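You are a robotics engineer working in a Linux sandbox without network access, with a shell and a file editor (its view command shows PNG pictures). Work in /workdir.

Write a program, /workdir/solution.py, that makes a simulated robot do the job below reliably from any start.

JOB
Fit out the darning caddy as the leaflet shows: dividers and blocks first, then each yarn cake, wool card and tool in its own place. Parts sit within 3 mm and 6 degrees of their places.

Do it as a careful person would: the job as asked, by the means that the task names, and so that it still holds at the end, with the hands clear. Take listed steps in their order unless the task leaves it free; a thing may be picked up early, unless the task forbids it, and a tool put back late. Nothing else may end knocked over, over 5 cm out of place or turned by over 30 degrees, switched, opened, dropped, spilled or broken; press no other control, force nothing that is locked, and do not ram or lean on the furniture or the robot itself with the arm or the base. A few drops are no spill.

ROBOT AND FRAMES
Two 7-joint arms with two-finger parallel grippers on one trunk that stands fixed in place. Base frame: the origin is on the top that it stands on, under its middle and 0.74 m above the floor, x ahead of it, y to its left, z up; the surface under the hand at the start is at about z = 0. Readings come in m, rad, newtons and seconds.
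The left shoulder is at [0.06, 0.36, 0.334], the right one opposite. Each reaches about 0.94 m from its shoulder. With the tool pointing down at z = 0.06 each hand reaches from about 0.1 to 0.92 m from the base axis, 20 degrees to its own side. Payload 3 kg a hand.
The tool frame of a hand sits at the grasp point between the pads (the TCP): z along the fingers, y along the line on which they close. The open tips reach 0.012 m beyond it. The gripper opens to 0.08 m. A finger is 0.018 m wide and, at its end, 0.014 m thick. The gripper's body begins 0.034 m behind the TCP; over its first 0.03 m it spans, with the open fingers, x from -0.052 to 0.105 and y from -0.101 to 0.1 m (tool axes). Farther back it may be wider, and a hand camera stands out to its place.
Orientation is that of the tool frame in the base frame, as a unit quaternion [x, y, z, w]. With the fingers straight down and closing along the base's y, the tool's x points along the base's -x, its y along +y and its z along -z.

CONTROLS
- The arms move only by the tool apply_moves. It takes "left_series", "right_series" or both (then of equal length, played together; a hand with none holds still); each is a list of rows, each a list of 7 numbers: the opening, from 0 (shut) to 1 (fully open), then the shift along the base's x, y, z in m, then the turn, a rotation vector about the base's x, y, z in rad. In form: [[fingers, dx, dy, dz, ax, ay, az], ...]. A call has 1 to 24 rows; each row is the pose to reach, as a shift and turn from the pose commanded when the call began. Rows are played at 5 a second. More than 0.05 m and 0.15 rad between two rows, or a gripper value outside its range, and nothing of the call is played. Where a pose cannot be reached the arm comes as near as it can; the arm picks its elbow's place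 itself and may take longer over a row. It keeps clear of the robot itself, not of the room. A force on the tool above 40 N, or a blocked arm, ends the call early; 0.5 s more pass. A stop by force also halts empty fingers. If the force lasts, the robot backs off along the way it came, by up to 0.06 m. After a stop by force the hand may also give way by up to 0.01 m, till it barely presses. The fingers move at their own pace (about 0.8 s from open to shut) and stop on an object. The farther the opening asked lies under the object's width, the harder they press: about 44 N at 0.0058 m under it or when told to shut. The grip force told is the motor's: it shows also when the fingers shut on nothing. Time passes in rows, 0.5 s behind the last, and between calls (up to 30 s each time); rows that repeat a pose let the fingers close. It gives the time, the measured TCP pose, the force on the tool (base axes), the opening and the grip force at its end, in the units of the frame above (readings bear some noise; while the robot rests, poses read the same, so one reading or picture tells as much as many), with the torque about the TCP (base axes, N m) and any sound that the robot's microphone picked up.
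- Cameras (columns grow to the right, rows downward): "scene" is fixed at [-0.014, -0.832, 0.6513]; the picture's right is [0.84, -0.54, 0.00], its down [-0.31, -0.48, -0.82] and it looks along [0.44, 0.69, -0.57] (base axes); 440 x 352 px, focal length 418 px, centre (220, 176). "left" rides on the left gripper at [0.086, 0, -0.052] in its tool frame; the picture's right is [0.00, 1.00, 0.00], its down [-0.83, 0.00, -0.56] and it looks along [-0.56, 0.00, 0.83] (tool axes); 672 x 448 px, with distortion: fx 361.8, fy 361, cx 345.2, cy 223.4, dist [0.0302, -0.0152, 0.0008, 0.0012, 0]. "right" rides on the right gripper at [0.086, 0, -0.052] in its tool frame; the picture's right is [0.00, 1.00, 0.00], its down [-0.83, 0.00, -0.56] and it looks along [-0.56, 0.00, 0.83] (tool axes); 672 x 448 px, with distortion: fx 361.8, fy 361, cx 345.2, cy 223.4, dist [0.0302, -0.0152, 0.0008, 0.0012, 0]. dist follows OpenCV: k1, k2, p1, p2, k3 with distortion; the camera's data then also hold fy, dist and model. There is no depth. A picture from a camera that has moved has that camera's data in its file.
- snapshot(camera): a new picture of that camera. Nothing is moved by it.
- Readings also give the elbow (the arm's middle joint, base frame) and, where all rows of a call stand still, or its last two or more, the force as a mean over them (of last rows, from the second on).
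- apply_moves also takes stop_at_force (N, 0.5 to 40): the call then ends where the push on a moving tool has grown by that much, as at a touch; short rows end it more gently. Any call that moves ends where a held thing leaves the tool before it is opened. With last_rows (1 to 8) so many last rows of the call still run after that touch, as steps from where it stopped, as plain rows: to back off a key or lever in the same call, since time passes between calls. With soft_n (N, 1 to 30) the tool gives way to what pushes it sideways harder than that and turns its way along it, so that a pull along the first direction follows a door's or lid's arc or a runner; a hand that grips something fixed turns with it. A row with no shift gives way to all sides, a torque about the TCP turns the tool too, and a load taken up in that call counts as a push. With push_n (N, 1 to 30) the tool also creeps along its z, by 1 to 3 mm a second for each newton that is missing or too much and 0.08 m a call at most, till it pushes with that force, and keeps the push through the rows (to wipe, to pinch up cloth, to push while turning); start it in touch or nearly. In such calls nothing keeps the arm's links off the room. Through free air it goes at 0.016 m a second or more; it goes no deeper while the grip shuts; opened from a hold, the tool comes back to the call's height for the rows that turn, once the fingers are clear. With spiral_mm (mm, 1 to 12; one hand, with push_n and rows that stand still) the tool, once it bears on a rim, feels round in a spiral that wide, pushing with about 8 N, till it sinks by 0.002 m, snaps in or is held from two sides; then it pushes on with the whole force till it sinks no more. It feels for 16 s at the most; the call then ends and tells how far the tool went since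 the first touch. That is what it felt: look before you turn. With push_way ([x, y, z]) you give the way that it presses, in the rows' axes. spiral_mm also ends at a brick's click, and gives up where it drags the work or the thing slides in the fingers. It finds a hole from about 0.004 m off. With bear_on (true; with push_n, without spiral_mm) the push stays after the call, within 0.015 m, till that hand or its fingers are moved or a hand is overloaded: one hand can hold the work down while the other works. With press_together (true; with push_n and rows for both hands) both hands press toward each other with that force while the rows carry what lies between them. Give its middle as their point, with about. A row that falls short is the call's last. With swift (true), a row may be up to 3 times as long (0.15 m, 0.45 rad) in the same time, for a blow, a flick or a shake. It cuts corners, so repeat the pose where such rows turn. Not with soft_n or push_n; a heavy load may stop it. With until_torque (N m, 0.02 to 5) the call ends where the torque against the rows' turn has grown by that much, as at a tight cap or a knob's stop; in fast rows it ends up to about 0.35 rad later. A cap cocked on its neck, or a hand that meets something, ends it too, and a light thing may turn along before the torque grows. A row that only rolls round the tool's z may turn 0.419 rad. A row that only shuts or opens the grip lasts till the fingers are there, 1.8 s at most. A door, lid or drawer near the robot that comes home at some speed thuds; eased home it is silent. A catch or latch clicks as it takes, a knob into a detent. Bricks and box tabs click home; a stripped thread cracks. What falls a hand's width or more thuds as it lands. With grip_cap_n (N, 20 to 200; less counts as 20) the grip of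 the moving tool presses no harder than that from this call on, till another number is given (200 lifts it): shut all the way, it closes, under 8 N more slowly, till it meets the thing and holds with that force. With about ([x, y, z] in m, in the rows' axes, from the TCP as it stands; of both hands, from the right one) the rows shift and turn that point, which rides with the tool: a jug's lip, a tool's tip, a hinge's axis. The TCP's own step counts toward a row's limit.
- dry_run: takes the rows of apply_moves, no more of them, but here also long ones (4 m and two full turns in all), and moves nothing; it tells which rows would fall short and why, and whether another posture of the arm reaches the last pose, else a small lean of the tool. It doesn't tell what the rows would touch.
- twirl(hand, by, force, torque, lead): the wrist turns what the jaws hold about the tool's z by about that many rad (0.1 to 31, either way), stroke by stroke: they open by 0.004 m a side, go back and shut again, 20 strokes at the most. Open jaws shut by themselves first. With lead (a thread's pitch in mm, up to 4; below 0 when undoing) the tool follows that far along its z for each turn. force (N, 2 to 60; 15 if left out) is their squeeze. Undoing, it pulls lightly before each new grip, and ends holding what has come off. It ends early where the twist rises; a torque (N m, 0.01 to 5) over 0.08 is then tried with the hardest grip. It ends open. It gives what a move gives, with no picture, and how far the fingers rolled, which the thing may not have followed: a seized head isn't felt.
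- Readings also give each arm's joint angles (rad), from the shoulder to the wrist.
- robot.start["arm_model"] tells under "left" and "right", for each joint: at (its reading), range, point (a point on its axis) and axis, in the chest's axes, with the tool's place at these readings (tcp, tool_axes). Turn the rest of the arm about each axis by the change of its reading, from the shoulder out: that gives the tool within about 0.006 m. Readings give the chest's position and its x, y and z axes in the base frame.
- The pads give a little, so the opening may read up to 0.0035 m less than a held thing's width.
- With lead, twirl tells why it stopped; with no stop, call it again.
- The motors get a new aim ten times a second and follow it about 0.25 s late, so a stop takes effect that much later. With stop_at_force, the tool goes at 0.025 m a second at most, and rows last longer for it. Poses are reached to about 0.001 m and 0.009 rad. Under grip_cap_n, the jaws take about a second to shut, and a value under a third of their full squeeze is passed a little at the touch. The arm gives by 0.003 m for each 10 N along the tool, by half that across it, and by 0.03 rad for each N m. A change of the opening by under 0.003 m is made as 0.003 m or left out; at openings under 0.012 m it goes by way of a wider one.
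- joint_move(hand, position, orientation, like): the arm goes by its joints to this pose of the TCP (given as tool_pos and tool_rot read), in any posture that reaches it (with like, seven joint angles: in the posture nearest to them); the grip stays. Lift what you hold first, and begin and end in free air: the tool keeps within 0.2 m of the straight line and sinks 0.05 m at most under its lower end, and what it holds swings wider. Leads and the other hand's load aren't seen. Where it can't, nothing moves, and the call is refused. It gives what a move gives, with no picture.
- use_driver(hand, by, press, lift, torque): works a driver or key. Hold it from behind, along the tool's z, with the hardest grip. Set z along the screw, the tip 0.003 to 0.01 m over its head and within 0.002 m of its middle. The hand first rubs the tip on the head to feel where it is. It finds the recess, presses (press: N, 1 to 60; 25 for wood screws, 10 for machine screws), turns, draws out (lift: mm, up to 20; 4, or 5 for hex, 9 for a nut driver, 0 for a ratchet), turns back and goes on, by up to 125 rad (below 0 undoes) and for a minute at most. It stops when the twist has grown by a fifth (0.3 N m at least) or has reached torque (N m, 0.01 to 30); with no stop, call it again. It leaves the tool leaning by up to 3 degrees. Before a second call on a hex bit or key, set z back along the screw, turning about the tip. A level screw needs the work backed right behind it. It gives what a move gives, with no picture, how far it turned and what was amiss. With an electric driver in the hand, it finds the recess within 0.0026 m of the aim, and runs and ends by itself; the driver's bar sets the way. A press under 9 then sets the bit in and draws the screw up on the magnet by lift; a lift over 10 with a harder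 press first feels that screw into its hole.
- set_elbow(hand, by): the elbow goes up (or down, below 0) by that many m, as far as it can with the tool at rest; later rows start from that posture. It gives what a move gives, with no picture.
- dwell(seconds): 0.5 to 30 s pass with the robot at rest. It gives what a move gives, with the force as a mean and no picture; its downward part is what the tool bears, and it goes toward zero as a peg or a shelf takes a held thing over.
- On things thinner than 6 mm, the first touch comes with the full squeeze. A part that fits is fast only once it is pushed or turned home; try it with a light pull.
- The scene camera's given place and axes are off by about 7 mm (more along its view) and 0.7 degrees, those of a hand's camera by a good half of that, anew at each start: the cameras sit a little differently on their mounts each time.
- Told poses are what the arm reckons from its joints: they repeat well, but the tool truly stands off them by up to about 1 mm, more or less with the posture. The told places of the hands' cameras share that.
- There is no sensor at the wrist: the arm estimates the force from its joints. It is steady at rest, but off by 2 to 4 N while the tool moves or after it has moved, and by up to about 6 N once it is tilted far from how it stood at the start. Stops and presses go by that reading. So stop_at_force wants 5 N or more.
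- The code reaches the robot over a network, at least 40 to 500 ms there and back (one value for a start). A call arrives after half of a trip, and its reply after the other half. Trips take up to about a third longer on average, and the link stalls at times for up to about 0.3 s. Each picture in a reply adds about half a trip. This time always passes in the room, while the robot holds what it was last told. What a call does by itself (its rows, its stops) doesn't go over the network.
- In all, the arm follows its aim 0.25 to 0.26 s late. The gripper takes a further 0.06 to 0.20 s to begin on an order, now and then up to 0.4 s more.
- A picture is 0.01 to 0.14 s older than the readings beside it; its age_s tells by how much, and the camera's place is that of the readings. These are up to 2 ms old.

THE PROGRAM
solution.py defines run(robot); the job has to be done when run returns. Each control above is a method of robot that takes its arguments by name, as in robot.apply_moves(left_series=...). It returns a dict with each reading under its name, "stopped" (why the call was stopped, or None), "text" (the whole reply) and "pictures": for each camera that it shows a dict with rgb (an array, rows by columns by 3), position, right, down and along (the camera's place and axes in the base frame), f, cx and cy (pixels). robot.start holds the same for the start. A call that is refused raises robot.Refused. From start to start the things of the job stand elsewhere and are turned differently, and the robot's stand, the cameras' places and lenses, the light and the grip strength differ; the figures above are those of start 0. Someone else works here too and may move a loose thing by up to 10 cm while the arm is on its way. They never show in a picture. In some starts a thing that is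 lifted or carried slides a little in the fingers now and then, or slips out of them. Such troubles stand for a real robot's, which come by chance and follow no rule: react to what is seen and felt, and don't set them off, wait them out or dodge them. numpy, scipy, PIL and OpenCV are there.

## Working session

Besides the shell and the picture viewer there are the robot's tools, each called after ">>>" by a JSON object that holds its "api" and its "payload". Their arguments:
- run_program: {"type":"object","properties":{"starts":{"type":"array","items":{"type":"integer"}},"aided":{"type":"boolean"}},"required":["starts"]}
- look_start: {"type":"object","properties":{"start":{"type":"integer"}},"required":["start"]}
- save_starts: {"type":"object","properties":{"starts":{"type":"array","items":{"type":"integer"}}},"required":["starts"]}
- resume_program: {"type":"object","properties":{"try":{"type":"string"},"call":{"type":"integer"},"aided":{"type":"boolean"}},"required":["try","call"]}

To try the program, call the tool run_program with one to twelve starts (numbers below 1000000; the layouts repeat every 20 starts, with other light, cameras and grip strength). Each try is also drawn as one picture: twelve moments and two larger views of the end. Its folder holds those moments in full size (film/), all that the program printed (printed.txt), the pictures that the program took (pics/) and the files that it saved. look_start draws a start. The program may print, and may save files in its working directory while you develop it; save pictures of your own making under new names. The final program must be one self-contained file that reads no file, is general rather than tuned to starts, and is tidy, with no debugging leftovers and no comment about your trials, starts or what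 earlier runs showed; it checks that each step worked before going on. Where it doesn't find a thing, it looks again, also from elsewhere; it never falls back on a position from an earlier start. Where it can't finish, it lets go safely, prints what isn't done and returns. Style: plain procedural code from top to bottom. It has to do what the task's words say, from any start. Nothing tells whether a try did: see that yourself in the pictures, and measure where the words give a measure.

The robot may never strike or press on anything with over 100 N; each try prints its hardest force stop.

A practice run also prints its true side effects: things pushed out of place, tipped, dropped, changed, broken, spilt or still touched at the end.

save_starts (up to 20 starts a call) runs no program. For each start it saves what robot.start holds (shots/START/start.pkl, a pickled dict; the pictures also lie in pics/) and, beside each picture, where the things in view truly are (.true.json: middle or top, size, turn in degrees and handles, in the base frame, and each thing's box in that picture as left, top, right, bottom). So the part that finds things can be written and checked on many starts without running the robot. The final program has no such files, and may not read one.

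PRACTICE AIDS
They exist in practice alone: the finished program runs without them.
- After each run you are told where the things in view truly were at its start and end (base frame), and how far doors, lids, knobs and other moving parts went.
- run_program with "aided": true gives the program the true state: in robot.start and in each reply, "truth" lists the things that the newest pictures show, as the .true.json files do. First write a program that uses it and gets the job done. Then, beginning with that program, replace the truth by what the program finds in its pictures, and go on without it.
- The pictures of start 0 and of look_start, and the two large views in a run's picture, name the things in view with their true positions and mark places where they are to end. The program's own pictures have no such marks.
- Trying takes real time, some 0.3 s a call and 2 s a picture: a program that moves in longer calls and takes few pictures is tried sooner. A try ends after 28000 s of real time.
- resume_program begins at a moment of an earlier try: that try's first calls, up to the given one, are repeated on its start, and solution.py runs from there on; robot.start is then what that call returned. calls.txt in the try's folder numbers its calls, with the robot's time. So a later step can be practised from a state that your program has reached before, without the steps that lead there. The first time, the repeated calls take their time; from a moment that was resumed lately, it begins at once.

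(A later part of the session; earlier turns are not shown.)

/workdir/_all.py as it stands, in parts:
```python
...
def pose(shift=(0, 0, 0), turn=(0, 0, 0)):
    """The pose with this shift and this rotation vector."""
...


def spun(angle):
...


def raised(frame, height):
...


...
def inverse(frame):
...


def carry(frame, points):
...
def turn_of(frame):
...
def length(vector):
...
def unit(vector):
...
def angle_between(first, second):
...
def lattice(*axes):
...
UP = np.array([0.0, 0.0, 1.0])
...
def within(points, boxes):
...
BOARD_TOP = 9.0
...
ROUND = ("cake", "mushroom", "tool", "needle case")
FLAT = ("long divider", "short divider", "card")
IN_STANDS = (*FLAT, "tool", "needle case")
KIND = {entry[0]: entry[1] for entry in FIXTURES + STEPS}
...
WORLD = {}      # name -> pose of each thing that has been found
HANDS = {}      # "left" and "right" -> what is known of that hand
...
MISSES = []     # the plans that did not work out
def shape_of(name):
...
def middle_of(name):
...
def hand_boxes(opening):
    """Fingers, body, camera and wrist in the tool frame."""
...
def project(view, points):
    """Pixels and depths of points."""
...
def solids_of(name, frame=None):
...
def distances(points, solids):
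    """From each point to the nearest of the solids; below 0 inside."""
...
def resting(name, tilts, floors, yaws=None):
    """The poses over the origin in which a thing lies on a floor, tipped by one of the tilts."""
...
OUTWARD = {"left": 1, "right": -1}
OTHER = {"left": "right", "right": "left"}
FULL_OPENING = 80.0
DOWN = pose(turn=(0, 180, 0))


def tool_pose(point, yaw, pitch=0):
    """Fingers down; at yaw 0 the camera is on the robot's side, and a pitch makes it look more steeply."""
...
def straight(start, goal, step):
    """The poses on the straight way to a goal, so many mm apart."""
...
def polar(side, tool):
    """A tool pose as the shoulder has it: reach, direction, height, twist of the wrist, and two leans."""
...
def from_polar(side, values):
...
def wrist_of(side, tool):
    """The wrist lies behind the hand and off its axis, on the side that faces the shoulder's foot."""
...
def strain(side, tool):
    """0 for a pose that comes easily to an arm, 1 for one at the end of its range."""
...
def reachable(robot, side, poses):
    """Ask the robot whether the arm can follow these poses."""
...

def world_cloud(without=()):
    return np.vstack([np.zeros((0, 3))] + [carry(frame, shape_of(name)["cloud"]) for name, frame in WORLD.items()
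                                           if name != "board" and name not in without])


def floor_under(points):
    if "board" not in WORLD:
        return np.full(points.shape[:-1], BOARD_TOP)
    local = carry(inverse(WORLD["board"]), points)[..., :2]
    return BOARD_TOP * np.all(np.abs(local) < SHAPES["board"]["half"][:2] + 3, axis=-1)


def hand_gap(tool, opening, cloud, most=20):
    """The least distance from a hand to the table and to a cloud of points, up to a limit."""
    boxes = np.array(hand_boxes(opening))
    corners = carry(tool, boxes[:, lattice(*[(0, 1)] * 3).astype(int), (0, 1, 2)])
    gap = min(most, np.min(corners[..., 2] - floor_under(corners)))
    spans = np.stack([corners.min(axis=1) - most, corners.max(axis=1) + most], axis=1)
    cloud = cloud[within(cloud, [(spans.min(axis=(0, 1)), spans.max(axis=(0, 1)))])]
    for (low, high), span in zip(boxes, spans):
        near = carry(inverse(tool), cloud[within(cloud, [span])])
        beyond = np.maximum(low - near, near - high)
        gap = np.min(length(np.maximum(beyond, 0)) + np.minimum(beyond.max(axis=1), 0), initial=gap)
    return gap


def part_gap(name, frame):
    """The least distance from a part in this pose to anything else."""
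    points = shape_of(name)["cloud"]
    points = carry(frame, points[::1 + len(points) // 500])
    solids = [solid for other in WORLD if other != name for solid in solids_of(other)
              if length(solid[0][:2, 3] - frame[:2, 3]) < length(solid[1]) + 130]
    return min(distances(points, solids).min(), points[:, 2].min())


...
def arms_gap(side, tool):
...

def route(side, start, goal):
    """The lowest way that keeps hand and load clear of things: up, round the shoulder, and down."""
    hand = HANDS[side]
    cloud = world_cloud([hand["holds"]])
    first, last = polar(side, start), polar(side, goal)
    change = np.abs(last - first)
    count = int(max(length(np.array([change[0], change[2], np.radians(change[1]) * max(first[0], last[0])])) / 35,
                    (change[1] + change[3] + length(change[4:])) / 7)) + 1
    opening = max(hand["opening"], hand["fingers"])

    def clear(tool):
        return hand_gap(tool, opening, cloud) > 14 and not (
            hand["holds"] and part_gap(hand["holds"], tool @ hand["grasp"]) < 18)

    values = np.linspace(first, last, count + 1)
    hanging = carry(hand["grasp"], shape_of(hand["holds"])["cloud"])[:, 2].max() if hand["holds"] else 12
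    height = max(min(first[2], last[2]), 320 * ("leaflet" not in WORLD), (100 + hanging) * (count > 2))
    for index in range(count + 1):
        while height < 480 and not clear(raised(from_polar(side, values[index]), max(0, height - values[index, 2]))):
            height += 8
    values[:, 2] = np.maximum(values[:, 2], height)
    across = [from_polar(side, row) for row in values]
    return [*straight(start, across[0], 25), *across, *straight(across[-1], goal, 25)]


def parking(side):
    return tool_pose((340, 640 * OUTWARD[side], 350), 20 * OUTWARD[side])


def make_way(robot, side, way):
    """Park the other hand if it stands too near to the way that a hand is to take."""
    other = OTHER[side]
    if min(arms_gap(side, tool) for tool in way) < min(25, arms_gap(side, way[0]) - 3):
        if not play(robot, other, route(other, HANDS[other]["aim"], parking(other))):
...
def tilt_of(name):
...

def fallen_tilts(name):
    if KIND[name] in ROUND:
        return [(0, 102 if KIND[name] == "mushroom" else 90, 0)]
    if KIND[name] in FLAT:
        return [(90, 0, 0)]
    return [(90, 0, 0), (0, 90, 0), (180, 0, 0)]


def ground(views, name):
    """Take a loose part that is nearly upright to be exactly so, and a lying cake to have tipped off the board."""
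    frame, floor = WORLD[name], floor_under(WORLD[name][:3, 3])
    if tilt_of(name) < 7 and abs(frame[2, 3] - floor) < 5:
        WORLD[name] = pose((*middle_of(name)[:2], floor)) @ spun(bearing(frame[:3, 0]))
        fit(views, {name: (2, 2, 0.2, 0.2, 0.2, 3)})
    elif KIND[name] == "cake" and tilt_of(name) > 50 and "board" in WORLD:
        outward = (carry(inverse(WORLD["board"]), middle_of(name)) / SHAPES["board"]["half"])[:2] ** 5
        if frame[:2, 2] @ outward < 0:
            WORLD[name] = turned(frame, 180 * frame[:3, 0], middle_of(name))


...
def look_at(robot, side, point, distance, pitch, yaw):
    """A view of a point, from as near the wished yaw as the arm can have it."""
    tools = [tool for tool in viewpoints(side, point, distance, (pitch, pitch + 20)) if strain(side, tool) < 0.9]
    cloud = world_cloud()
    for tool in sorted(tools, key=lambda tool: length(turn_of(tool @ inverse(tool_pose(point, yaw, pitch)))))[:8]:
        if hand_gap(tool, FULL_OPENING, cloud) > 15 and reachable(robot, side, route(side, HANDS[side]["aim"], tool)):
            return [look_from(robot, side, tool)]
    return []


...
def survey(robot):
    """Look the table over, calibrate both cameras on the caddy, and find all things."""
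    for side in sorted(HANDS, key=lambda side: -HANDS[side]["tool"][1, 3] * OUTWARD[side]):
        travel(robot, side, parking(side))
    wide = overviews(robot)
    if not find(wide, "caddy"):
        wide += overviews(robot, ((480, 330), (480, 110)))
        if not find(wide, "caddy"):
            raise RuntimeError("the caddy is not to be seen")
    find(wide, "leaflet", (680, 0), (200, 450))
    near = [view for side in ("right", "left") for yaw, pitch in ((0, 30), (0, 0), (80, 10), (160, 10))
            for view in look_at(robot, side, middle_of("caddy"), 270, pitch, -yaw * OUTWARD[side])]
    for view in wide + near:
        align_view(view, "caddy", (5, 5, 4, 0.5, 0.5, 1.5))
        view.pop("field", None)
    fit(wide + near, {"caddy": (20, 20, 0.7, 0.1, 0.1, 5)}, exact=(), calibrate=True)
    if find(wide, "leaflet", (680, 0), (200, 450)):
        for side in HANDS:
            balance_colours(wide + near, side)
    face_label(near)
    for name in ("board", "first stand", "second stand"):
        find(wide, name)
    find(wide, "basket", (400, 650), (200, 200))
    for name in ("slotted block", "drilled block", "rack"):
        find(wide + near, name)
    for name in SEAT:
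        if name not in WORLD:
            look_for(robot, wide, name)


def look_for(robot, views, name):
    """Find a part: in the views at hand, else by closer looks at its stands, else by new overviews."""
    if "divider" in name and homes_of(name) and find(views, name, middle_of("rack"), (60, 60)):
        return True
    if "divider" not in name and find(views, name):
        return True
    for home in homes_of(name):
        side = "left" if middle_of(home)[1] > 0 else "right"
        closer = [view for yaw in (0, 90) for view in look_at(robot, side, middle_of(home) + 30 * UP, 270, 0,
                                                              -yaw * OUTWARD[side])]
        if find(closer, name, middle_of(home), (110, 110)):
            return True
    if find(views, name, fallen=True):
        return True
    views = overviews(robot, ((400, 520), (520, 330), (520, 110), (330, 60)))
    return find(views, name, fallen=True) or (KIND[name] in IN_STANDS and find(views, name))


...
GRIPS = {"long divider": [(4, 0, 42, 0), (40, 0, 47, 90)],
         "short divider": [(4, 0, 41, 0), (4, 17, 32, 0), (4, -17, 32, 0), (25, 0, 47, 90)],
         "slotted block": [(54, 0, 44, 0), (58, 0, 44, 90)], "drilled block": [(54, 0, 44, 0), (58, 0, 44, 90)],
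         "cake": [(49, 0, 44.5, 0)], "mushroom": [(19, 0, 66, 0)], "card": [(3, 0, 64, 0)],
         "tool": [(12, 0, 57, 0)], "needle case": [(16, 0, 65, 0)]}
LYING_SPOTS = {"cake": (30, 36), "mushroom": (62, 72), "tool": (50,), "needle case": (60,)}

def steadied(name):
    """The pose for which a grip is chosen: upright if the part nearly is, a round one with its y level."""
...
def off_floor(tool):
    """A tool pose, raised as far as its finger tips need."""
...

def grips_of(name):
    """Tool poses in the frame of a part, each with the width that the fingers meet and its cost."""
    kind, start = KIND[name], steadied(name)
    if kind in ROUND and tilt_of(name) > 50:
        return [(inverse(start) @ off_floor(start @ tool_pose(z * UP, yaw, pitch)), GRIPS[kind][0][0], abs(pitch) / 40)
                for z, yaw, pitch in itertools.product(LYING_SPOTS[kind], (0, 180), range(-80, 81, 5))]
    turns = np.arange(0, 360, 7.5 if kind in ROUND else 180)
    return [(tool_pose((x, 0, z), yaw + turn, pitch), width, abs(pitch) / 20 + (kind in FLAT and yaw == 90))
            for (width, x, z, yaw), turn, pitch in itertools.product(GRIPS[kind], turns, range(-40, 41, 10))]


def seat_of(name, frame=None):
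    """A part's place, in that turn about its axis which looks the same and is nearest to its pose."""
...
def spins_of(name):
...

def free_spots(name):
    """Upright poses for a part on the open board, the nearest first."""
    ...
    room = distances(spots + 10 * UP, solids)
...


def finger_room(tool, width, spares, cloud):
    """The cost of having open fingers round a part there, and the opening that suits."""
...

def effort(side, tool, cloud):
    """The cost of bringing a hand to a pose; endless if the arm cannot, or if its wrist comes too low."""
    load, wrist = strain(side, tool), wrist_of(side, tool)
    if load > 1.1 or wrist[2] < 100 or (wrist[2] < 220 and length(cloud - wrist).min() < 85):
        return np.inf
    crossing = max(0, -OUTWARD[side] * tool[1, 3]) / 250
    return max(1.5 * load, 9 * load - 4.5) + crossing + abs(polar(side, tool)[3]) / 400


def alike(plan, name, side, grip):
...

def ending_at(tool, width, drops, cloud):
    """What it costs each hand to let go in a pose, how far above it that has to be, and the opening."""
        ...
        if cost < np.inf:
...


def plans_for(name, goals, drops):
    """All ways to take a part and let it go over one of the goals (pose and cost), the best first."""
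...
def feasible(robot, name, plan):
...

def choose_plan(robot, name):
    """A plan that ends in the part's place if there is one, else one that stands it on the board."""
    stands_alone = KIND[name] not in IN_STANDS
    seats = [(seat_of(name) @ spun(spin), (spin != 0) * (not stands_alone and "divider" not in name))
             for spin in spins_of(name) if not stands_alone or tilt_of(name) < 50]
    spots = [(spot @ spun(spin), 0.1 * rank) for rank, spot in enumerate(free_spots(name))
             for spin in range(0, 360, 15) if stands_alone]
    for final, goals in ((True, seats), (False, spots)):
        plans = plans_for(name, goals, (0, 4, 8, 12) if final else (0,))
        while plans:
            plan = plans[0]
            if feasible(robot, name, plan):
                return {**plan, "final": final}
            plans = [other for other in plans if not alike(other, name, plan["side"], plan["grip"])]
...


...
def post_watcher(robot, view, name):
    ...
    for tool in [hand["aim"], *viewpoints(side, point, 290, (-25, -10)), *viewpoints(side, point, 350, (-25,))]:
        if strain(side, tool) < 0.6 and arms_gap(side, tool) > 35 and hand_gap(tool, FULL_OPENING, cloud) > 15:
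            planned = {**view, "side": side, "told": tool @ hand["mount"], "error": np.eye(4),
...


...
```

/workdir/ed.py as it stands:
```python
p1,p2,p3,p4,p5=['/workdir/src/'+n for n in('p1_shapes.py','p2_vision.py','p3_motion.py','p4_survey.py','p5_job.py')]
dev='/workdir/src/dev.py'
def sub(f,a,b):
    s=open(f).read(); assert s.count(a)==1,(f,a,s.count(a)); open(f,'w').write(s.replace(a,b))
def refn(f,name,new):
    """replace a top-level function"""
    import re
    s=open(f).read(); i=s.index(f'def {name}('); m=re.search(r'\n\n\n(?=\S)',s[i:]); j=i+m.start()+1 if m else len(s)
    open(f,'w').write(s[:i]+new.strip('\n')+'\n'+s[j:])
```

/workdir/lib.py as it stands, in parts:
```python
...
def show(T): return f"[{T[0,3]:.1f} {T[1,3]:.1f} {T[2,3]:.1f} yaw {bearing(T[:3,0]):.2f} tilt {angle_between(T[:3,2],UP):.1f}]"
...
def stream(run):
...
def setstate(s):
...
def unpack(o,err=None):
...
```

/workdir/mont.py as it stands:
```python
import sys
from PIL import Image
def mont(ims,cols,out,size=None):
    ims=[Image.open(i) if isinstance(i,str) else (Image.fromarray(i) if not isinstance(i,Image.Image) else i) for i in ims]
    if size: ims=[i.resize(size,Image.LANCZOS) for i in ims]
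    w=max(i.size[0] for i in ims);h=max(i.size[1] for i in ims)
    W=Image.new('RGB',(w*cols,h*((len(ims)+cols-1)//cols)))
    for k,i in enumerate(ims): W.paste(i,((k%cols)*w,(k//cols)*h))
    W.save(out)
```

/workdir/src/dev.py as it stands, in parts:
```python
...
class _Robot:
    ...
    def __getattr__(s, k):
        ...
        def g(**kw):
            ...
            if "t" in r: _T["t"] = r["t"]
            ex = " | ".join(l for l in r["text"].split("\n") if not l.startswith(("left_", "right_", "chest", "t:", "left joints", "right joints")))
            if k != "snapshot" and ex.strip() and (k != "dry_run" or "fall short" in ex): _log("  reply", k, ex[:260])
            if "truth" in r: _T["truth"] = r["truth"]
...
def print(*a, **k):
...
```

```bash
cd /workdir && cat > t2.py <<'E'
from lib import *
V,M=stream('019_start5'); setstate(M[-1]); out=[]
for i in V:
    v=unpack(V[i]); im=v['rgb'].astype(np.uint8)
    # grid on the plane x=765
    for z in range(0,901,100):
        P=np.array([[765,y,z] for y in range(-700,701,20)],float); p,d=project(v,P)
        for a,dd in zip(p,d):
            if dd>30 and abs(a).max()<2000: cv2.circle(im,tuple(int(x) for x in a),1,(0,255,0) if z%500 else (255,0,0),-1)
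    out.append(im[::-1,::-1].copy()); print(v['told'][:3,3])
mont(out,2,'v/a.png',(672,448))
E
python3 t2.py
```

```text
[390.6 540.5 375.8]
[423.4 534.7 394.4]
[ 393.1 -541.3  376.3]
[ 425.8 -535.4  394.5]
```

View /workdir/v/a.png

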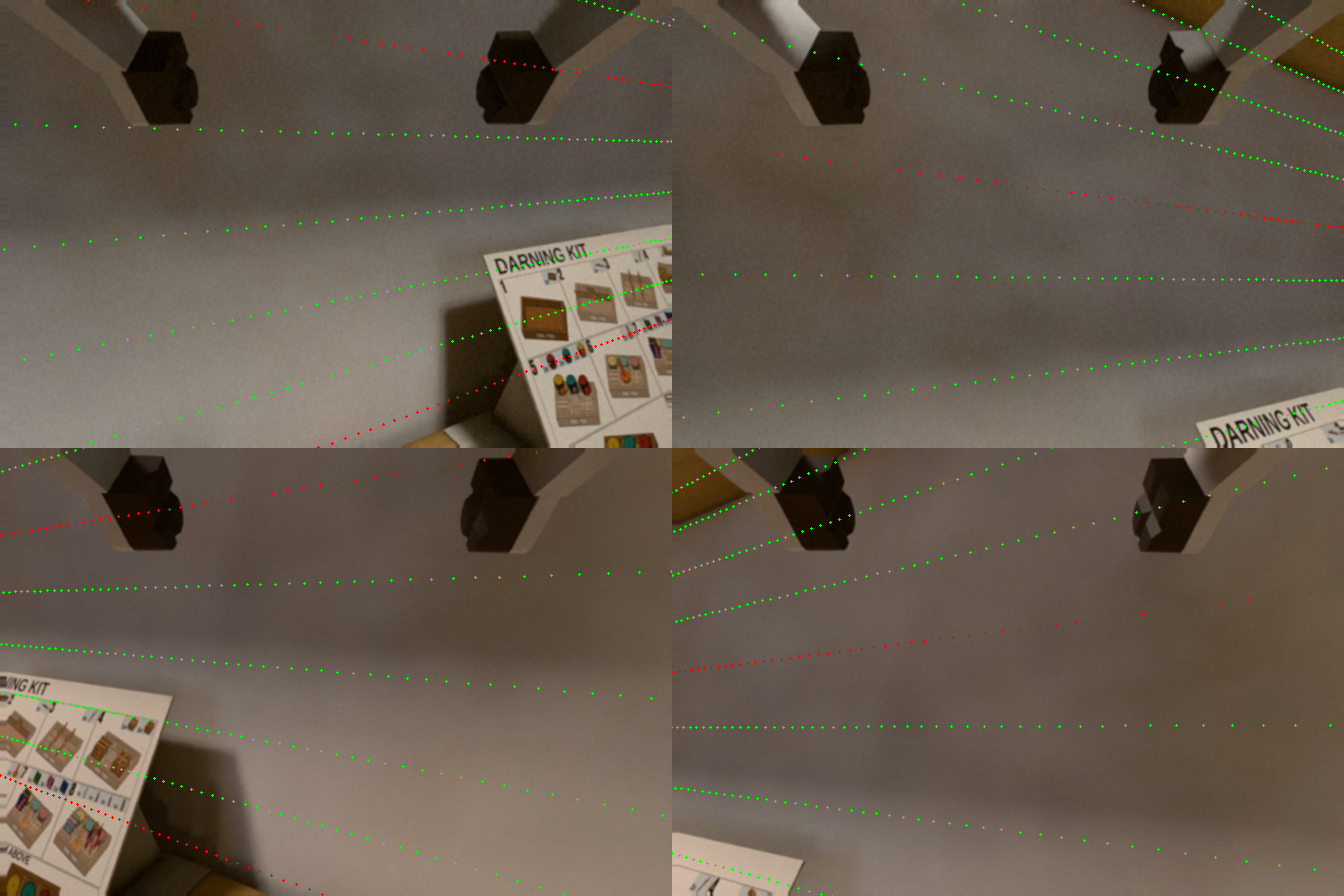

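```bash
cd /workdir && python3 - <<'E'
from ed import *
refn(p3,'world_cloud','''
def world_cloud(without=()):
    """Points on all things, and on the sides of the prop under the leaflet."""
    clouds = [carry(frame, shape_of(name)["cloud"]) for name, frame in WORLD.items() if name not in ("board", *without)]
    if "leaflet" in WORLD:
        rims = carry(WORLD["leaflet"], lattice(range(0, 323, 8), (-210, 210), [0]))
        clouds += [rims * (1, 1, share) for share in np.linspace(0, 1, 25)]
    return np.vstack([np.zeros((0, 3))] + clouds)


def wall():
    """How far ahead the arms may go: the leaflet's top edge stands at the wall."""
    return carry(WORLD["leaflet"], (323, 0, 0))[0] if "leaflet" in WORLD else 715.0
''')
refn(p3,'hand_gap','''
def hand_corners(tool, opening):
    return carry(tool, np.array(hand_boxes(opening))[:, lattice(*[(0, 1)] * 3).astype(int), (0, 1, 2)])


def hand_gap(tool, opening, cloud, most=20):
    """The least distance from a hand to the table, the wall and a cloud of points, up to a limit."""
    corners = hand_corners(tool, opening)
    gap = min(most, np.min(corners[..., 2] - floor_under(corners)), wall() - corners[..., 0].max())
    spans = np.stack([corners.min(axis=1) - most, corners.max(axis=1) + most], axis=1)
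    cloud = cloud[within(cloud, [(spans.min(axis=(0, 1)), spans.max(axis=(0, 1)))])]
    for (low, high), span in zip(hand_boxes(opening), spans):
        near = carry(inverse(tool), cloud[within(cloud, [span])])
        beyond = np.maximum(low - near, near - high)
        gap = np.min(length(np.maximum(beyond, 0)) + np.minimum(beyond.max(axis=1), 0), initial=gap)
    return gap


def wrist_balls(side, tool):
    """Centres of balls that cover the wrist joint and the forearm's end."""
    wrist = wrist_of(side, tool)
    return wrist + np.outer((-75, 0, 75), unit(np.cross(tool[:3, 2], wrist - tool[:3, 3])))


def wrist_is_clear(side, tool, cloud):
    balls = wrist_balls(side, tool)
    near = cloud[within(cloud, [(balls.min(axis=0) - WRIST_ROOM, balls.max(axis=0) + WRIST_ROOM)])]
    gaps = [*length(near[:, None] - balls).ravel(), *(balls[:, 2] - BOARD_TOP), *(wall() - balls[:, 0])]
    return min(gaps) > WRIST_ROOM
''')
sub(p3,'FULL_OPENING = 80.0\n','FULL_OPENING = 80.0\nWRIST_ROOM = 65.0\n')
refn(p3,'route','''
def route(side, start, goal):
    """The lowest way that keeps hand and load clear of things: up, round the shoulder, and down."""
    hand = HANDS[side]
    cloud = world_cloud([hand["holds"]])
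    first, last = polar(side, start), polar(side, goal)
    change = np.abs(last - first)
    count = int(max(length(np.array([change[0], change[2], np.radians(change[1]) * max(first[0], last[0])])) / 35,
                    (change[1] + change[3] + length(change[4:])) / 7)) + 1
    opening = max(hand["opening"], hand["fingers"])

    def clear(tool):
        back = pose((-20, 0, 0)) if foremost(tool) > wall() - 20 else np.eye(4)
        return (hand_gap(back @ tool, opening, cloud) > 14 and wrist_is_clear(side, back @ tool, cloud)
                and not (hand["holds"] and part_gap(hand["holds"], tool @ hand["grasp"]) < 18))

    def foremost(tool):
        return max(hand_corners(tool, opening)[..., 0].max(), wrist_balls(side, tool)[:, 0].max() + WRIST_ROOM)

    values = np.linspace(first, last, count + 1)
    for row in values[1:-1]:
        while foremost(from_polar(side, row)) > wall() - 15:
            row[0] -= 5
    hanging = carry(hand["grasp"], shape_of(hand["holds"])["cloud"])[:, 2].max() if hand["holds"] else 12
    height = max(min(first[2], last[2]), 320 * ("leaflet" not in WORLD), (100 + hanging) * (count > 2))
    for index in range(count + 1):
        while height < 440 and not clear(raised(from_polar(side, values[index]), max(0, height - values[index, 2]))):
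            height += 8
    values[:, 2] = np.maximum(values[:, 2], height)
    across = [from_polar(side, row) for row in values]
    return [*straight(start, across[0], 25), *[step for pair in zip(across, across[1:]) for step in straight(*pair, 45)],
            *straight(across[-1], goal, 25)]
''')
refn(p5,'effort','''
def effort(side, tool, cloud):
    """The cost of bringing a hand to a pose; endless if the arm cannot, or if its wrist has no room."""
    load = strain(side, tool)
    if load > 1.1 or not wrist_is_clear(side, tool, cloud):
        return np.inf
    crossing = max(0, -OUTWARD[side] * tool[1, 3]) / 250
    return max(1.5 * load, 9 * load - 4.5) + crossing + abs(polar(side, tool)[3]) / 400
''')
sub(p5,'''LYING_SPOTS = {"cake": (30, 36), "mushroom": (62, 72), "tool": (50,), "needle case": (60,)}''',
'''# For round parts that lie on their sides: the width, and the spot along the axis.
LYING_GRIPS = {"cake": [(49, 30), (49, 40)], "mushroom": [(19, 62), (19, 72), (50, 8)], "tool": [(12, 50)],
               "needle case": [(16, 60)]}''')
sub(p5,'''        return [(inverse(start) @ off_floor(start @ tool_pose(z * UP, yaw, pitch)), GRIPS[kind][0][0], abs(pitch) / 40)
                for z, yaw, pitch in itertools.product(LYING_SPOTS[kind], (0, 180), range(-80, 81, 5))]
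''','''        tools = [(start @ tool_pose(z * UP, yaw, pitch), width)
                 for (width, z), yaw, pitch in itertools.product(LYING_GRIPS[kind], (0, 180), range(-135, 136, 5))]
        return [(inverse(start) @ off_floor(tool), width, 1 + tool[2, 2]) for tool, width in tools if tool[2, 2] < -0.5]
''')
refn(p5,'free_spots','''
def room_at(name, points):
    return distances(points + 10 * UP, [solid for other in WORLD if other not in (name, "board")
                                        for solid in solids_of(other)])


def free_spots(name):
    """Points on the open board for a part, the best first."""
    spots = carry(WORLD["board"], lattice(range(-135, 136, 30), range(-405, 406, 30), [0])) * (1, 1, 0)
    spots = spots[(length(spots - middle_of(name)) > 50) & (room_at(name, spots + BOARD_TOP * UP) > 55)] + BOARD_TOP * UP
    return spots[np.argsort(length(spots - middle_of(name)) - 4 * np.minimum(room_at(name, spots), 110))][:24:4]


def goal_tiers(name):
    """Goals (pose and cost) in the order of liking: the part's place, upright on the board, lying in the open."""
    kind, lying = KIND[name], tilt_of(name) > 50
    tiers = []
    if kind in IN_STANDS or not lying:
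        keeps_turn = kind in IN_STANDS and "divider" not in name
        tiers.append([(seat_of(name) @ spun(spin), keeps_turn * (spin != 0)) for spin in spins_of(name)])
    if kind not in IN_STANDS:
        tiers.append([(pose(spot) @ spun(spin), 0.1 * rank) for rank, spot in enumerate(free_spots(name))
                      for spin in range(0, 360, 15)])
    if kind in ROUND and lying:
        tiers.append([(pose(spot) @ rest @ spun(180), 3 - min(room_at(name, spot + 120 * rest[:3, 2]), 120) / 40)
                      for spot in free_spots(name) for rest in resting(name, fallen_tilts(name), [0], (-90, 90))])
    return tiers
''')
refn(p5,'choose_plan','''
def choose_plan(robot, name):
    """A plan that ends in the part's place if there is one, else one that leaves it handier on the board."""
    for goals in goal_tiers(name):
        final = bool(goals) and length(goals[0][0][:3, 3] - seat_of(name)[:3, 3]) < 1
        plans = plans_for(name, goals, (0, 4, 8, 12) if final else (0,))
        while plans:
            plan = plans[0]
            if feasible(robot, name, plan):
                return {**plan, "final": final}
            plans = [other for other in plans if not alike(other, name, plan["side"], plan["grip"])]
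    raise RuntimeError(f"neither hand can take the {name} as it lies")
''')
sub(p5,'''        if strain(side, tool) < 0.6 and arms_gap(side, tool) > 35 and hand_gap(tool, FULL_OPENING, cloud) > 15:''',
'''        if strain(side, tool) < 0.6 and arms_gap(side, tool) > 35 and is_free(side, tool, cloud):''')
sub(p4,'''        if hand_gap(tool, FULL_OPENING, cloud) > 15 and reachable(''','''        if is_free(side, tool, cloud) and reachable(''')
sub(p3,'''def part_gap(''','''def is_free(side, tool, cloud):
    return hand_gap(tool, FULL_OPENING, cloud) > 15 and wrist_is_clear(side, tool, cloud)


def part_gap(''')
sub(p4,'((400, 520), (520, 330), (520, 110), (330, 60))','((400, 520), (450, 330), (450, 110), (330, 60))')
sub(p4,'((480, 330), (480, 110))','((450, 330), (450, 110))')
sub(dev,'''ex = " | ".join(l for l in r["text"].split("\\n") if not l.startswith(("left_", "right_", "chest", "t:", "left joints", "right joints")))''','''ex = " | ".join(l for l in r["text"].split("\\n") if not l.startswith(("left_", "right_", "chest", "t:", "left joints", "right joints")) and "so far" not in l)''')
E
cat > t3.py <<'E'
from lib import *
def top(name,n=3):
    t=time.time()
    for k,goals in enumerate(goal_tiers(name)):
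        final = bool(goals) and length(goals[0][0][:3, 3] - seat_of(name)[:3, 3]) < 1
        plans=plans_for(name,goals,(0,4,8,12) if final else (0,)); print(name,k,len(plans),round(time.time()-t,1))
        first=plans[:1]
        for _ in range(n):
            if not plans: break
            p=plans[0]; print('  ',p['side'],round(p['cost'],1),p['width'],p['opening'],p['release'],p['drop'],p['grip'][:3,3],round(angle_between(p['grip'][:3,2],-UP)),polar(p['side'],p['start']@p['grip']).round(),polar(p['side'],p['goal']@p['grip']).round(),show(p['goal']))
            plans=[o for o in plans if not alike(o,name,p['side'],p['grip'])]
        if first: return first[0]
def last(run,k=-1): setstate(pickle.load(open(sorted(glob.glob(f'runs/{run}/state_*.pkl'),key=lambda f:int(f.split('_')[-1][:-4]))[k],'rb')))
if __name__=='__main__':
    last('018_start34'); p=top('yellow cake')
    if p and p['goal'][2,2]<.5: WORLD['yellow cake']=p['goal']; top('yellow cake')
    last('018_start23'); p=top('mushroom')
    if p and p['goal'][2,2]<.5: WORLD['mushroom']=p['goal']; top('mushroom')
    last('016_start8'); p=top('mushroom')
    last('018_start48',8); print(show(WORLD['mushroom'])); p=top('mushroom')
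    last('016_start17'); top('right short divider')
E
python3 t3.py; grep -A4 "PART mushroom" runs/018_start48/trace.txt | cut -c1-330
```

```text
yellow cake 0 7 8.4
   left 3.5 49 73.0 63.0 0 [ 0.  0. 40.] 70 [ 517.   -2.   26. -135.   -0.  -18.] [410.  -4.  49.  94.  -0.  70.] [469.0 334.8 9.0 yaw 45.00 tilt 0.0]
mushroom 0 0 0.7
mushroom 1 10 1.2
   right 5.4 50 64.0 64.0 0 [-0.  0.  8.] 125 [572.  16.  24. 115.  -0.  22.] [ 459.   -1.   33. -134.    0.   23.] [518.7 -376.5 35.1 yaw 90.00 tilt 102.0]
   right 5.5 50 64.0 64.0 0 [-0.  0.  8.] 135 [572.  16.  24. 115.  -0.  32.] [ 459.   -1.   33. -134.    0.   33.] [518.7 -376.5 35.1 yaw 90.00 tilt 102.0]
mushroom 0 0 10.3
mushroom 1 168 12.8
   right 1.8 50 74.0 64.0 0 [0. 0. 8.] 100 [ 459.   -1.   33. -134.    0.   -2.] [344.  10.  33.  35.   0.  -2.] [398.7 -294.1 35.1 yaw -90.00 tilt 102.0]
   right 1.9 50 74.0 64.0 0 [0. 0. 8.] 90 [ 459.   -1.   33. -134.    0.  -12.] [344.  10.  33.  35.   0. -12.] [398.7 -294.1 35.1 yaw -90.00 tilt 102.0]
   right 2.0 50 74.0 64.0 0 [0. 0. 8.] 100 [459.  -1.  33.  46.  -0.   2.] [578.  37.  33.   8.  -0.   2.] [519.3 -16.5 35.1 yaw 90.00 tilt 102.0]
mushroom 0 82 17.0
   right 1.8 19 43.0 33.0 0 [ 6.68 -0.   70.39] 55 [ 410.  -17.   17. -117.   -0.   49.] [457.   2.  79.  13.  -0. -55.] [519.6 -336.4 9.0 yaw -120.00 tilt 0.0]
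   right 3.4 19 43.0 33.0 0 [ 6.59 -0.   70.41] 80 [410. -17.  17.  63.   0. -24.] [195.   6.  79. -96.  -0.  80.] [249.6 -335.5 9.0 yaw -45.00 tilt 0.0]
[452.6 -410.0 28.3 yaw 93.97 tilt 103.2]
mushroom 0 85 16.1
   right 1.7 19 43.0 33.0 0 [ 5.23  0.   70.77] 55 [ 411.  -17.   17. -117.   -0.   48.] [340.   4.  80.  41.  -0. -55.] [399.8 -333.9 9.0 yaw -90.00 tilt 0.0]
   right 3.8 19 43.0 33.0 0 [ 5.1  0.  70.8] 80 [411. -17.  17.  63.  -0. -23.] [225.   6.  80. -96.   0.  80.] [279.8 -334.2 9.0 yaw -45.00 tilt 0.0]
right short divider 0 34 0.7
   left 3.6 25 49.0 39.0 0 [ 0.  0. 47.] 40 [197.  14.  61.  31.  -0.  40.] [366. -48.  65.   3.  -0.  40.] [303.8 87.6 18.0 yaw 0.19 tilt 0.2]
   right 4.0 4 28.0 18.0 0 [-17.   0.  32.] 10 [776.  76.  46. -30.  -0. -10.] [518.  60.  50.  75.   0. -10.] [303.8 87.6 18.0 yaw -179.81 tilt 0.2]
   right 4.3 4 28.0 18.0 0 [-17.   0.  32.] 20 [776.  76.  46. -30.  -0. -20.] [518.  60.  50.  75.   0. -20.] [303.8 87.6 18.0 yaw -179.81 tilt 0.2]
[428 719s] PART mushroom
[429 719s]   reply dry_run right hand would fall short: row 4, 5, 6, 7, 8, 9, 10, 11, 12, 13, 15 (row 4: joint 2, 7 at its end (1 is at the shoulder); short by 0.017 m and 0.803 rad; another posture of the arm reaches the last pose)
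[430 719s]   reply dry_run right hand would fall short: row 16, 17, 18, 19, 20 (row 16: joint 4, 7 at its end (1 is at the shoulder); short by 0.015 m and 2.164 rad; another posture of the arm reaches the last pose)
[430 719s] PRINT Trouble with the mushroom: neither hand can take the mushroom as it lies.
[454 778s]   find mushroom True [452.6 -409.9 28.2 yaw 87.1 tilt 103.3] 0.81 v 120 6
```

```bash
cd /workdir && python3 - <<'E'
from ed import *
refn(p5,'grips_of','''
def grips_of(name, start):
    """Tool poses in the frame of a part, each with the width that the fingers meet and its cost."""
    kind = KIND[name]
    if kind in ROUND and is_lying(start):
        tools = [(start @ tool_pose(z * UP, yaw, pitch), width)
                 for (width, z), yaw, pitch in itertools.product(LYING_GRIPS[kind], (0, 180), range(-135, 136, 5))]
        return [(inverse(start) @ off_floor(tool), width, 1 + tool[2, 2]) for tool, width in tools if tool[2, 2] < -0.5]
    turns = np.arange(0, 360, 7.5 if kind in ROUND else 180)
    return [(tool_pose((x, 0, z), yaw + turn, pitch), width, abs(pitch) / 20 + (kind in FLAT and yaw == 90))
            for (width, x, z, yaw), turn, pitch in itertools.product(GRIPS[kind], turns, range(-40, 41, 10))]
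''')
sub(p4,'''def fallen_tilts(''','''def is_lying(frame):
    return frame[2, 2] < 0.65


def fallen_tilts(''')
sub(p4,'KIND[name] == "cake" and tilt_of(name) > 50','KIND[name] == "cake" and is_lying(frame)')
refn(p5,'goal_tiers','').__class__
s=open(p5).read(); s=s.replace('\n\n\n\n\n','\n\n\n').replace('\n\n\n\n','\n\n\n'); open(p5,'w').write(s)
refn(p5,'alike','''
def alike(first, second):
    change = inverse(first) @ second
    return length(turn_of(change)) < 12 and length(change[:3, 3]) < 50


def takings(name, start, grips):
    """The ways in which either hand can take a part in a pose."""
    cloud, own = world_cloud([name]), raised(np.eye(4), 500)
    for grip, width, grip_cost in grips:
        efforts = {side: effort(side, start @ grip, cloud) for side in HANDS}
        if min(efforts.values()) < np.inf and hand_gap(own @ grip, width + 7, carry(own, shape_of(name)["cloud"])) > 0.3:
            cost, opening = finger_room(start @ grip, width, (24, 14, 7), cloud)
            for side in HANDS:
                misses = sum(miss["name"] == name and miss["side"] == side and alike(miss["grip"], grip) for miss in MISSES)
                if cost + efforts[side] < np.inf:
                    yield {"name": name, "side": side, "start": start, "grip": grip, "width": width, "opening": opening,
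                           "cost": cost + efforts[side] + grip_cost + misses}
''')
refn(p5,'ending_at','''
def ending(side, tool, width, drops, cloud):
    """What it costs a hand to let go in a pose, how far above it that has to be, and the opening."""
    load = effort(side, tool, cloud)
    for drop in drops if load < np.inf else []:
        cost, release = finger_room(raised(tool, drop), width, (14, 8, 4), cloud)
        if cost < np.inf:
            return load + cost + drop / 4, drop, release
    return np.inf, None, None
''')
refn(p5,'plans_for','''
def plans_for(name, goals, final):
    """All ways to take a part and let it go at one of the goals (pose and cost), the best first."""
    cloud, start = world_cloud([name]), steadied(name)
    plans, endings = [], {}
    for taking, (goal, goal_cost) in itertools.product(takings(name, start, grips_of(name, start)), goals):
        tool = goal @ taking["grip"]
        key = (taking["side"], *np.round(tool.ravel(), 2))
        if key not in endings:
            endings[key] = ending(taking["side"], tool, taking["width"], (0, 4, 8, 12) if final else (0,), cloud)
        cost, drop, release = endings[key]
        plans.append({**taking, "cost": taking["cost"] + cost + goal_cost, "goal": goal, "drop": drop,
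                      "release": release, "final": final})
    return sorted((plan for plan in plans if plan["cost"] < np.inf), key=lambda plan: plan["cost"])


def plans_to_seat(name):
    """Only the parts that cannot stand alone go straight from lying to their places."""
    if is_lying(WORLD[name]) and KIND[name] not in IN_STANDS:
        return []
    keeps_turn = KIND[name] in IN_STANDS and "divider" not in name
    return plans_for(name, [(seat_of(name) @ spun(spin), keeps_turn * (spin != 0)) for spin in spins_of(name)], True)


def plans_to_stand(name):
    if KIND[name] in IN_STANDS:
        return []
    return plans_for(name, [(pose(spot) @ spun(spin), 0.1 * rank) for rank, spot in enumerate(free_spots(name))
                            for spin in range(0, 360, 20)], False)


def plans_to_lay(name):
    """A round part that lies where it cannot be stood up is first laid where it can."""
    if KIND[name] not in ROUND or not is_lying(WORLD[name]):
        return []
    goals = []
    for spot, rest in itertools.product(free_spots(name), resting(name, fallen_tilts(name), [0], range(0, 360, 45))):
        goal = pose(spot) @ rest @ spun(180)
        grips = [option for option in grips_of(name, goal) if option[0][2, 2] < -0.3]
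        cost = min((taking["cost"] for taking in takings(name, goal, grips)), default=np.inf)
        goals += [(goal, cost)] if cost < np.inf and part_gap(name, raised(goal, 10)) > 9 else []
    return plans_for(name, goals, False)
''')
refn(p5,'feasible','''
def without_flaw(robot, plans):
    """Ask the robot about the first plan; if it falls short, leave out all plans with the same flaw."""
    side, take, leave = plans[0]["side"], *(plans[0][end] @ plans[0]["grip"] for end in ("start", "goal"))
    stops = [HANDS[side]["aim"], raised(take, 110), take, raised(take, 110), raised(leave, 110), leave]
    way = [from_polar(side, row) for first, last in zip(stops, stops[1:])
           for row in np.linspace(polar(side, first), polar(side, last), 5)[1:]]
    make_way(robot, side, way)
    for end, tool, count in (("start", take, 12), ("goal", leave, 20)):
        if not reachable(robot, side, way[:count]):
            return [plan for plan in plans if plan["side"] != side or not alike(plan[end] @ plan["grip"], tool)]
    return plans
''')
refn(p5,'choose_plan','''
def choose_plan(robot, name):
    """A plan that ends in the part's place if there is one, else one that leaves it handier on the board."""
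    for planner in (plans_to_seat, plans_to_stand, plans_to_lay):
        plans = planner(name)
        while plans:
            plan, plans = plans[0], without_flaw(robot, plans)
            if plans and plans[0] is plan:
                return plan
    raise RuntimeError(f"neither hand can take the {name} as it lies")
''')
sub(p5,'[:24:4]','[:25:5]')
E
cat > t3.py <<'E'
from lib import *
def top(name,n=3):
    t=time.time()
    for planner in (plans_to_seat, plans_to_stand, plans_to_lay):
        plans=planner(name); print(name,planner.__name__,len(plans),round(time.time()-t,1))
        first=plans[:1]
        for _ in range(n):
            if not plans: break
            p=plans[0]; print('  ',p['side'],round(p['cost'],1),p['width'],p['opening'],p['release'],p['drop'],p['grip'][:3,3],round(angle_between(p['grip'][:3,2],-UP)),polar(p['side'],p['start']@p['grip']).round(),polar(p['side'],p['goal']@p['grip']).round(),show(p['goal']),p['goal'][:3,2])
            plans=[o for o in plans if o['side']!=p['side'] or not alike(o['grip'],p['grip'])]
        if first: return first[0]
def last(run,k=-1): setstate(pickle.load(open(sorted(glob.glob(f'runs/{run}/state_*.pkl'),key=lambda f:int(f.split('_')[-1][:-4]))[k],'rb')))
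if __name__=='__main__':
    last('018_start34'); p=top('yellow cake')
    if p and p['goal'][2,2]<.5: WORLD['yellow cake']=p['goal']; top('yellow cake')
    last('018_start23'); p=top('mushroom')
    if p and p['goal'][2,2]<.5: WORLD['mushroom']=p['goal']; top('mushroom')
    last('018_start48',5); top('teal cake')
    last('018_start48',12); top('latch hook')
E
python3 t3.py; grep -A22 "PART red cake" runs/018_start45/trace.txt | cut -c1-250
```

```text
yellow cake plans_to_seat 0 0.0
yellow cake plans_to_stand 5 2.7
   left 3.5 49 73.0 63.0 0 [ 0.  0. 40.] 70 [ 517.   -2.   26. -135.   -0.  -18.] [355.  11.  49. -26.  -0.  70.] [409.0 424.7 9.0 yaw -60.00 tilt 0.0] [0. 0. 1.]
mushroom plans_to_seat 0 0.0
mushroom plans_to_stand 0 0.7
mushroom plans_to_lay 37 9.4
   right 2.7 50 64.0 64.0 0 [-0.  0.  8.] 125 [572.  16.  24. 115.  -0.  22.] [621.  42.  33. -87.   0.  23.] [530.4 54.7 35.1 yaw -180.00 tilt 102.0] [-0.98  0.   -0.21]
   left 3.3 50 64.0 64.0 0 [-0.  0.  8.] 135 [787. -46.  24. -93.  -0.  32.] [554. -33.  33.  78.   0.  33.] [530.4 54.7 35.1 yaw -180.00 tilt 102.0] [-0.98  0.   -0.21]
mushroom plans_to_seat 0 0.0
mushroom plans_to_stand 0 6.4
mushroom plans_to_lay 1290 18.3
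   left 0.4 50 74.0 64.0 0 [-0.  0.  8.] 95 [ 554.  -33.   33. -102.   -0.    7.] [407.   3.  33.  -3.  -0.   7.] [460.8 383.7 35.1 yaw -45.00 tilt 102.0] [ 0.69 -0.69 -0.21]
   left 0.5 50 74.0 64.0 0 [-0.  0.  8.] 80 [ 554.  -33.   33. -102.   -0.   22.] [407.   3.  33.  -3.  -0.  22.] [460.8 383.7 35.1 yaw -45.00 tilt 102.0] [ 0.69 -0.69 -0.21]
   left 0.6 50 74.0 64.0 0 [-0.  0.  8.] 65 [ 554.  -33.   33. -102.   -0.   37.] [407.   3.  33.  -3.  -0.  37.] [460.8 383.7 35.1 yaw -45.00 tilt 102.0] [ 0.69 -0.69 -0.21]
teal cake plans_to_seat 2232 7.7
   left 0.9 49 73.0 63.0 0 [ 0.   0.  44.5] 0 [496.  -1.  54.   2.  -0.   0.] [437. -42.  62.  81.  -0.   0.] [386.1 69.5 17.1 yaw -51.09 tilt 0.2] [0. 0. 1.]
   left 0.9 49 73.0 63.0 0 [ 0.   0.  44.5] 0 [496.  -1.  54. -13.   0.   0.] [437. -42.  62.  81.  -0.   0.] [386.1 69.5 17.1 yaw -36.09 tilt 0.2] [0. 0. 1.]
   left 0.9 49 73.0 63.0 0 [ 0.   0.  44.5] 0 [496.  -1.  54.  17.  -0.   0.] [437. -42.  62.  81.  -0.   0.] [386.1 69.5 17.1 yaw -66.09 tilt 0.2] [0. 0. 1.]
latch hook plans_to_seat 11361 3.1
   left 0.8 12 36.0 26.0 0 [ 0.  0. 57.] 0 [621. -63.  70.  -5.   0.   0.] [441. -56.  92. -12.  -0.   0.] [308.8 -4.4 35.3 yaw -0.34 tilt 0.1] [-0. -0.  1.]
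   right 0.8 12 36.0 26.0 0 [ 0.  0. 57.] 0 [332.  31.  70.   7.   0.   0.] [434.  55.  92. -18.  -0.  -0.] [308.8 -4.4 35.3 yaw -0.34 tilt 0.1] [-0. -0.  1.]
   right 0.8 12 36.0 26.0 0 [ 0.  0. 57.] 0 [332.  31.  70.  22.  -0.   0.] [434.  55.  92.  -3.  -0.  -0.] [308.8 -4.4 35.3 yaw -0.34 tilt 0.1] [-0. -0.  1.]
[285 496s] PART red cake
[288 514s] PLAN red cake [422.8 53.5 9.0 yaw -90.2 tilt 0.0] right cost 1.2 open 73.0 rel 63.0 drop 0 final True grip [0.0, 0.0, 44.5] pitch 0 take [550.0, 49.0, 53.0, -41.0, -0.0, 0.0] leave [386.0, 44.0, 61.0, 53.0, -0.0, -0.0]
[292 521s]   still red cake True [422.3 52.7 8.7 yaw -90.0 tilt 0.1] v80 s=0.49
[296 529s]   took op 47.0
[296 529s]   rim 25
[303 545s]   watcher [428.0, 70.0, 237.0] [-37.0, 0.0, -25.0]
[305 545s]   grasp v82 s=0.58 moved [-0.6, 0.0, 1.5] [0.6, 1.4, -0.0]
[305 545s]   meas v82 s=0.58 dx=-2.66 dy=[0.51, 0.51] z=[48.7, 48.5] tilt=1.5 F=[-0.8, -2.3, 0.8] lag=[-0.7, -0.4, -0.1] op=47.0 cad=[304.8, -30.9, 8.1],0.11 gr=[-0.3, 0.3, 43.0]
[310 551s]   meas v84 s=0.57 dx=0.66 dy=[-0.38, -0.38] z=[27.2, 27.2] tilt=0.7 F=[0.1, -1.0, -0.1] lag=[0.6, 0.3, -0.4] op=47.0 cad=[305.0, -30.8, 8.2],0.09 gr=[-0.2, 0.4, 43.1]
[314 556s]   meas v86 s=0.47 dx=0.79 dy=[-0.56, -0.56] z=[22.6, 22.7] tilt=1.1 F=[-0.1, -0.6, -0.4] lag=[0.5, 0.0, 0.2] op=47.0 cad=[305.0, -30.7, 8.1],0.09 gr=[0.1, 0.2, 43.1]
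[315 560s]   reply apply_moves stopped in row 12 (right hand): the force on the tool changed by as much as was asked; the commanded pose now lies on the row's line, as far along as the tool got
[316 561s]   wiggle 1.0
[320 567s]   meas v88 s=0.09 dx=-1.09 dy=[-0.58, -0.58] z=[3.2, 3.2] tilt=0.4 F=[0.5, -0.7, 5.0] lag=[0.1, 0.4, 1.8] op=47.0 cad=[305.1, -30.6, 8.0],0.09 gr=[1.0, 0.3, 42.3]
[321 570s]   reply apply_moves stopped in row 2 (right hand): the force on the tool changed by as much as was asked; the commanded pose now lies on the row's line, as far along as the tool got
[322 571s]   wiggle 1.6
[326 577s]   meas v90 s=0.10 dx=-1.99 dy=[1.13, 1.13] z=[3.7, 3.6] tilt=0.8 F=[0.4, -0.2, 6.0] lag=[-0.1, 0.3, 1.8] op=47.0 cad=[305.1, -30.6, 8.0],0.09 gr=[1.6, -0.5, 41.5]
[327 580s]   reply apply_moves stopped in row 2 (right hand): the force on the tool changed by as much as was asked; the commanded pose now lies on the row's line, as far along as the tool got
[331 585s]   grasp v92 s=0.64 moved [1.6, -0.4, -2.0] [0.9, 0.8, 0.1]
[331 585s]   meas v92 s=0.64 dx=-0.70 dy=[0.17, 0.17] z=[34.0, 34.0] tilt=2.0 F=[0.2, -0.5, 0.7] lag=[-0.4, -0.7, -0.9] op=47.0 cad=[305.1, -30.7, 8.1],0.09 gr=[-0.6, 0.5, 43.6]
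[336 590s]   meas v94 s=0.57 dx=-0.29 dy=[-0.02, -0.02] z=[28.0, 27.9] tilt=0.5 F=[0.5, -1.6, 1.1] lag=[-0.7, -0.0, -0.3] op=47.0 cad=[305.2, -30.9, 8.1],0.10 gr=[-0.7, 0.8, 43.7]
[340 595s]   meas v96 s=0.47 dx=-0.37 dy=[0.18, 0.18] z=[22.7, 22.6] tilt=0.4 F=[-1.4, -3.0, 0.1] lag=[-0.8, 0.1, -0.0] op=47.0 cad=[305.0, -30.8, 8.2],0.09 gr=[-0.4, 0.7, 43.3]
[347 606s]   meas v98 s=0.50 dx=-0.19 dy=[-0.06, -0.06] z=[-0.9, -0.8] tilt=1.2 F=[-1.0, -1.4, 1.5] lag=[-0.1, -0.4, -0.4] op=63.0 cad=[305.1, -31.0, 8.2],0.15
[347 606s] DONE red cake cpu 69
```

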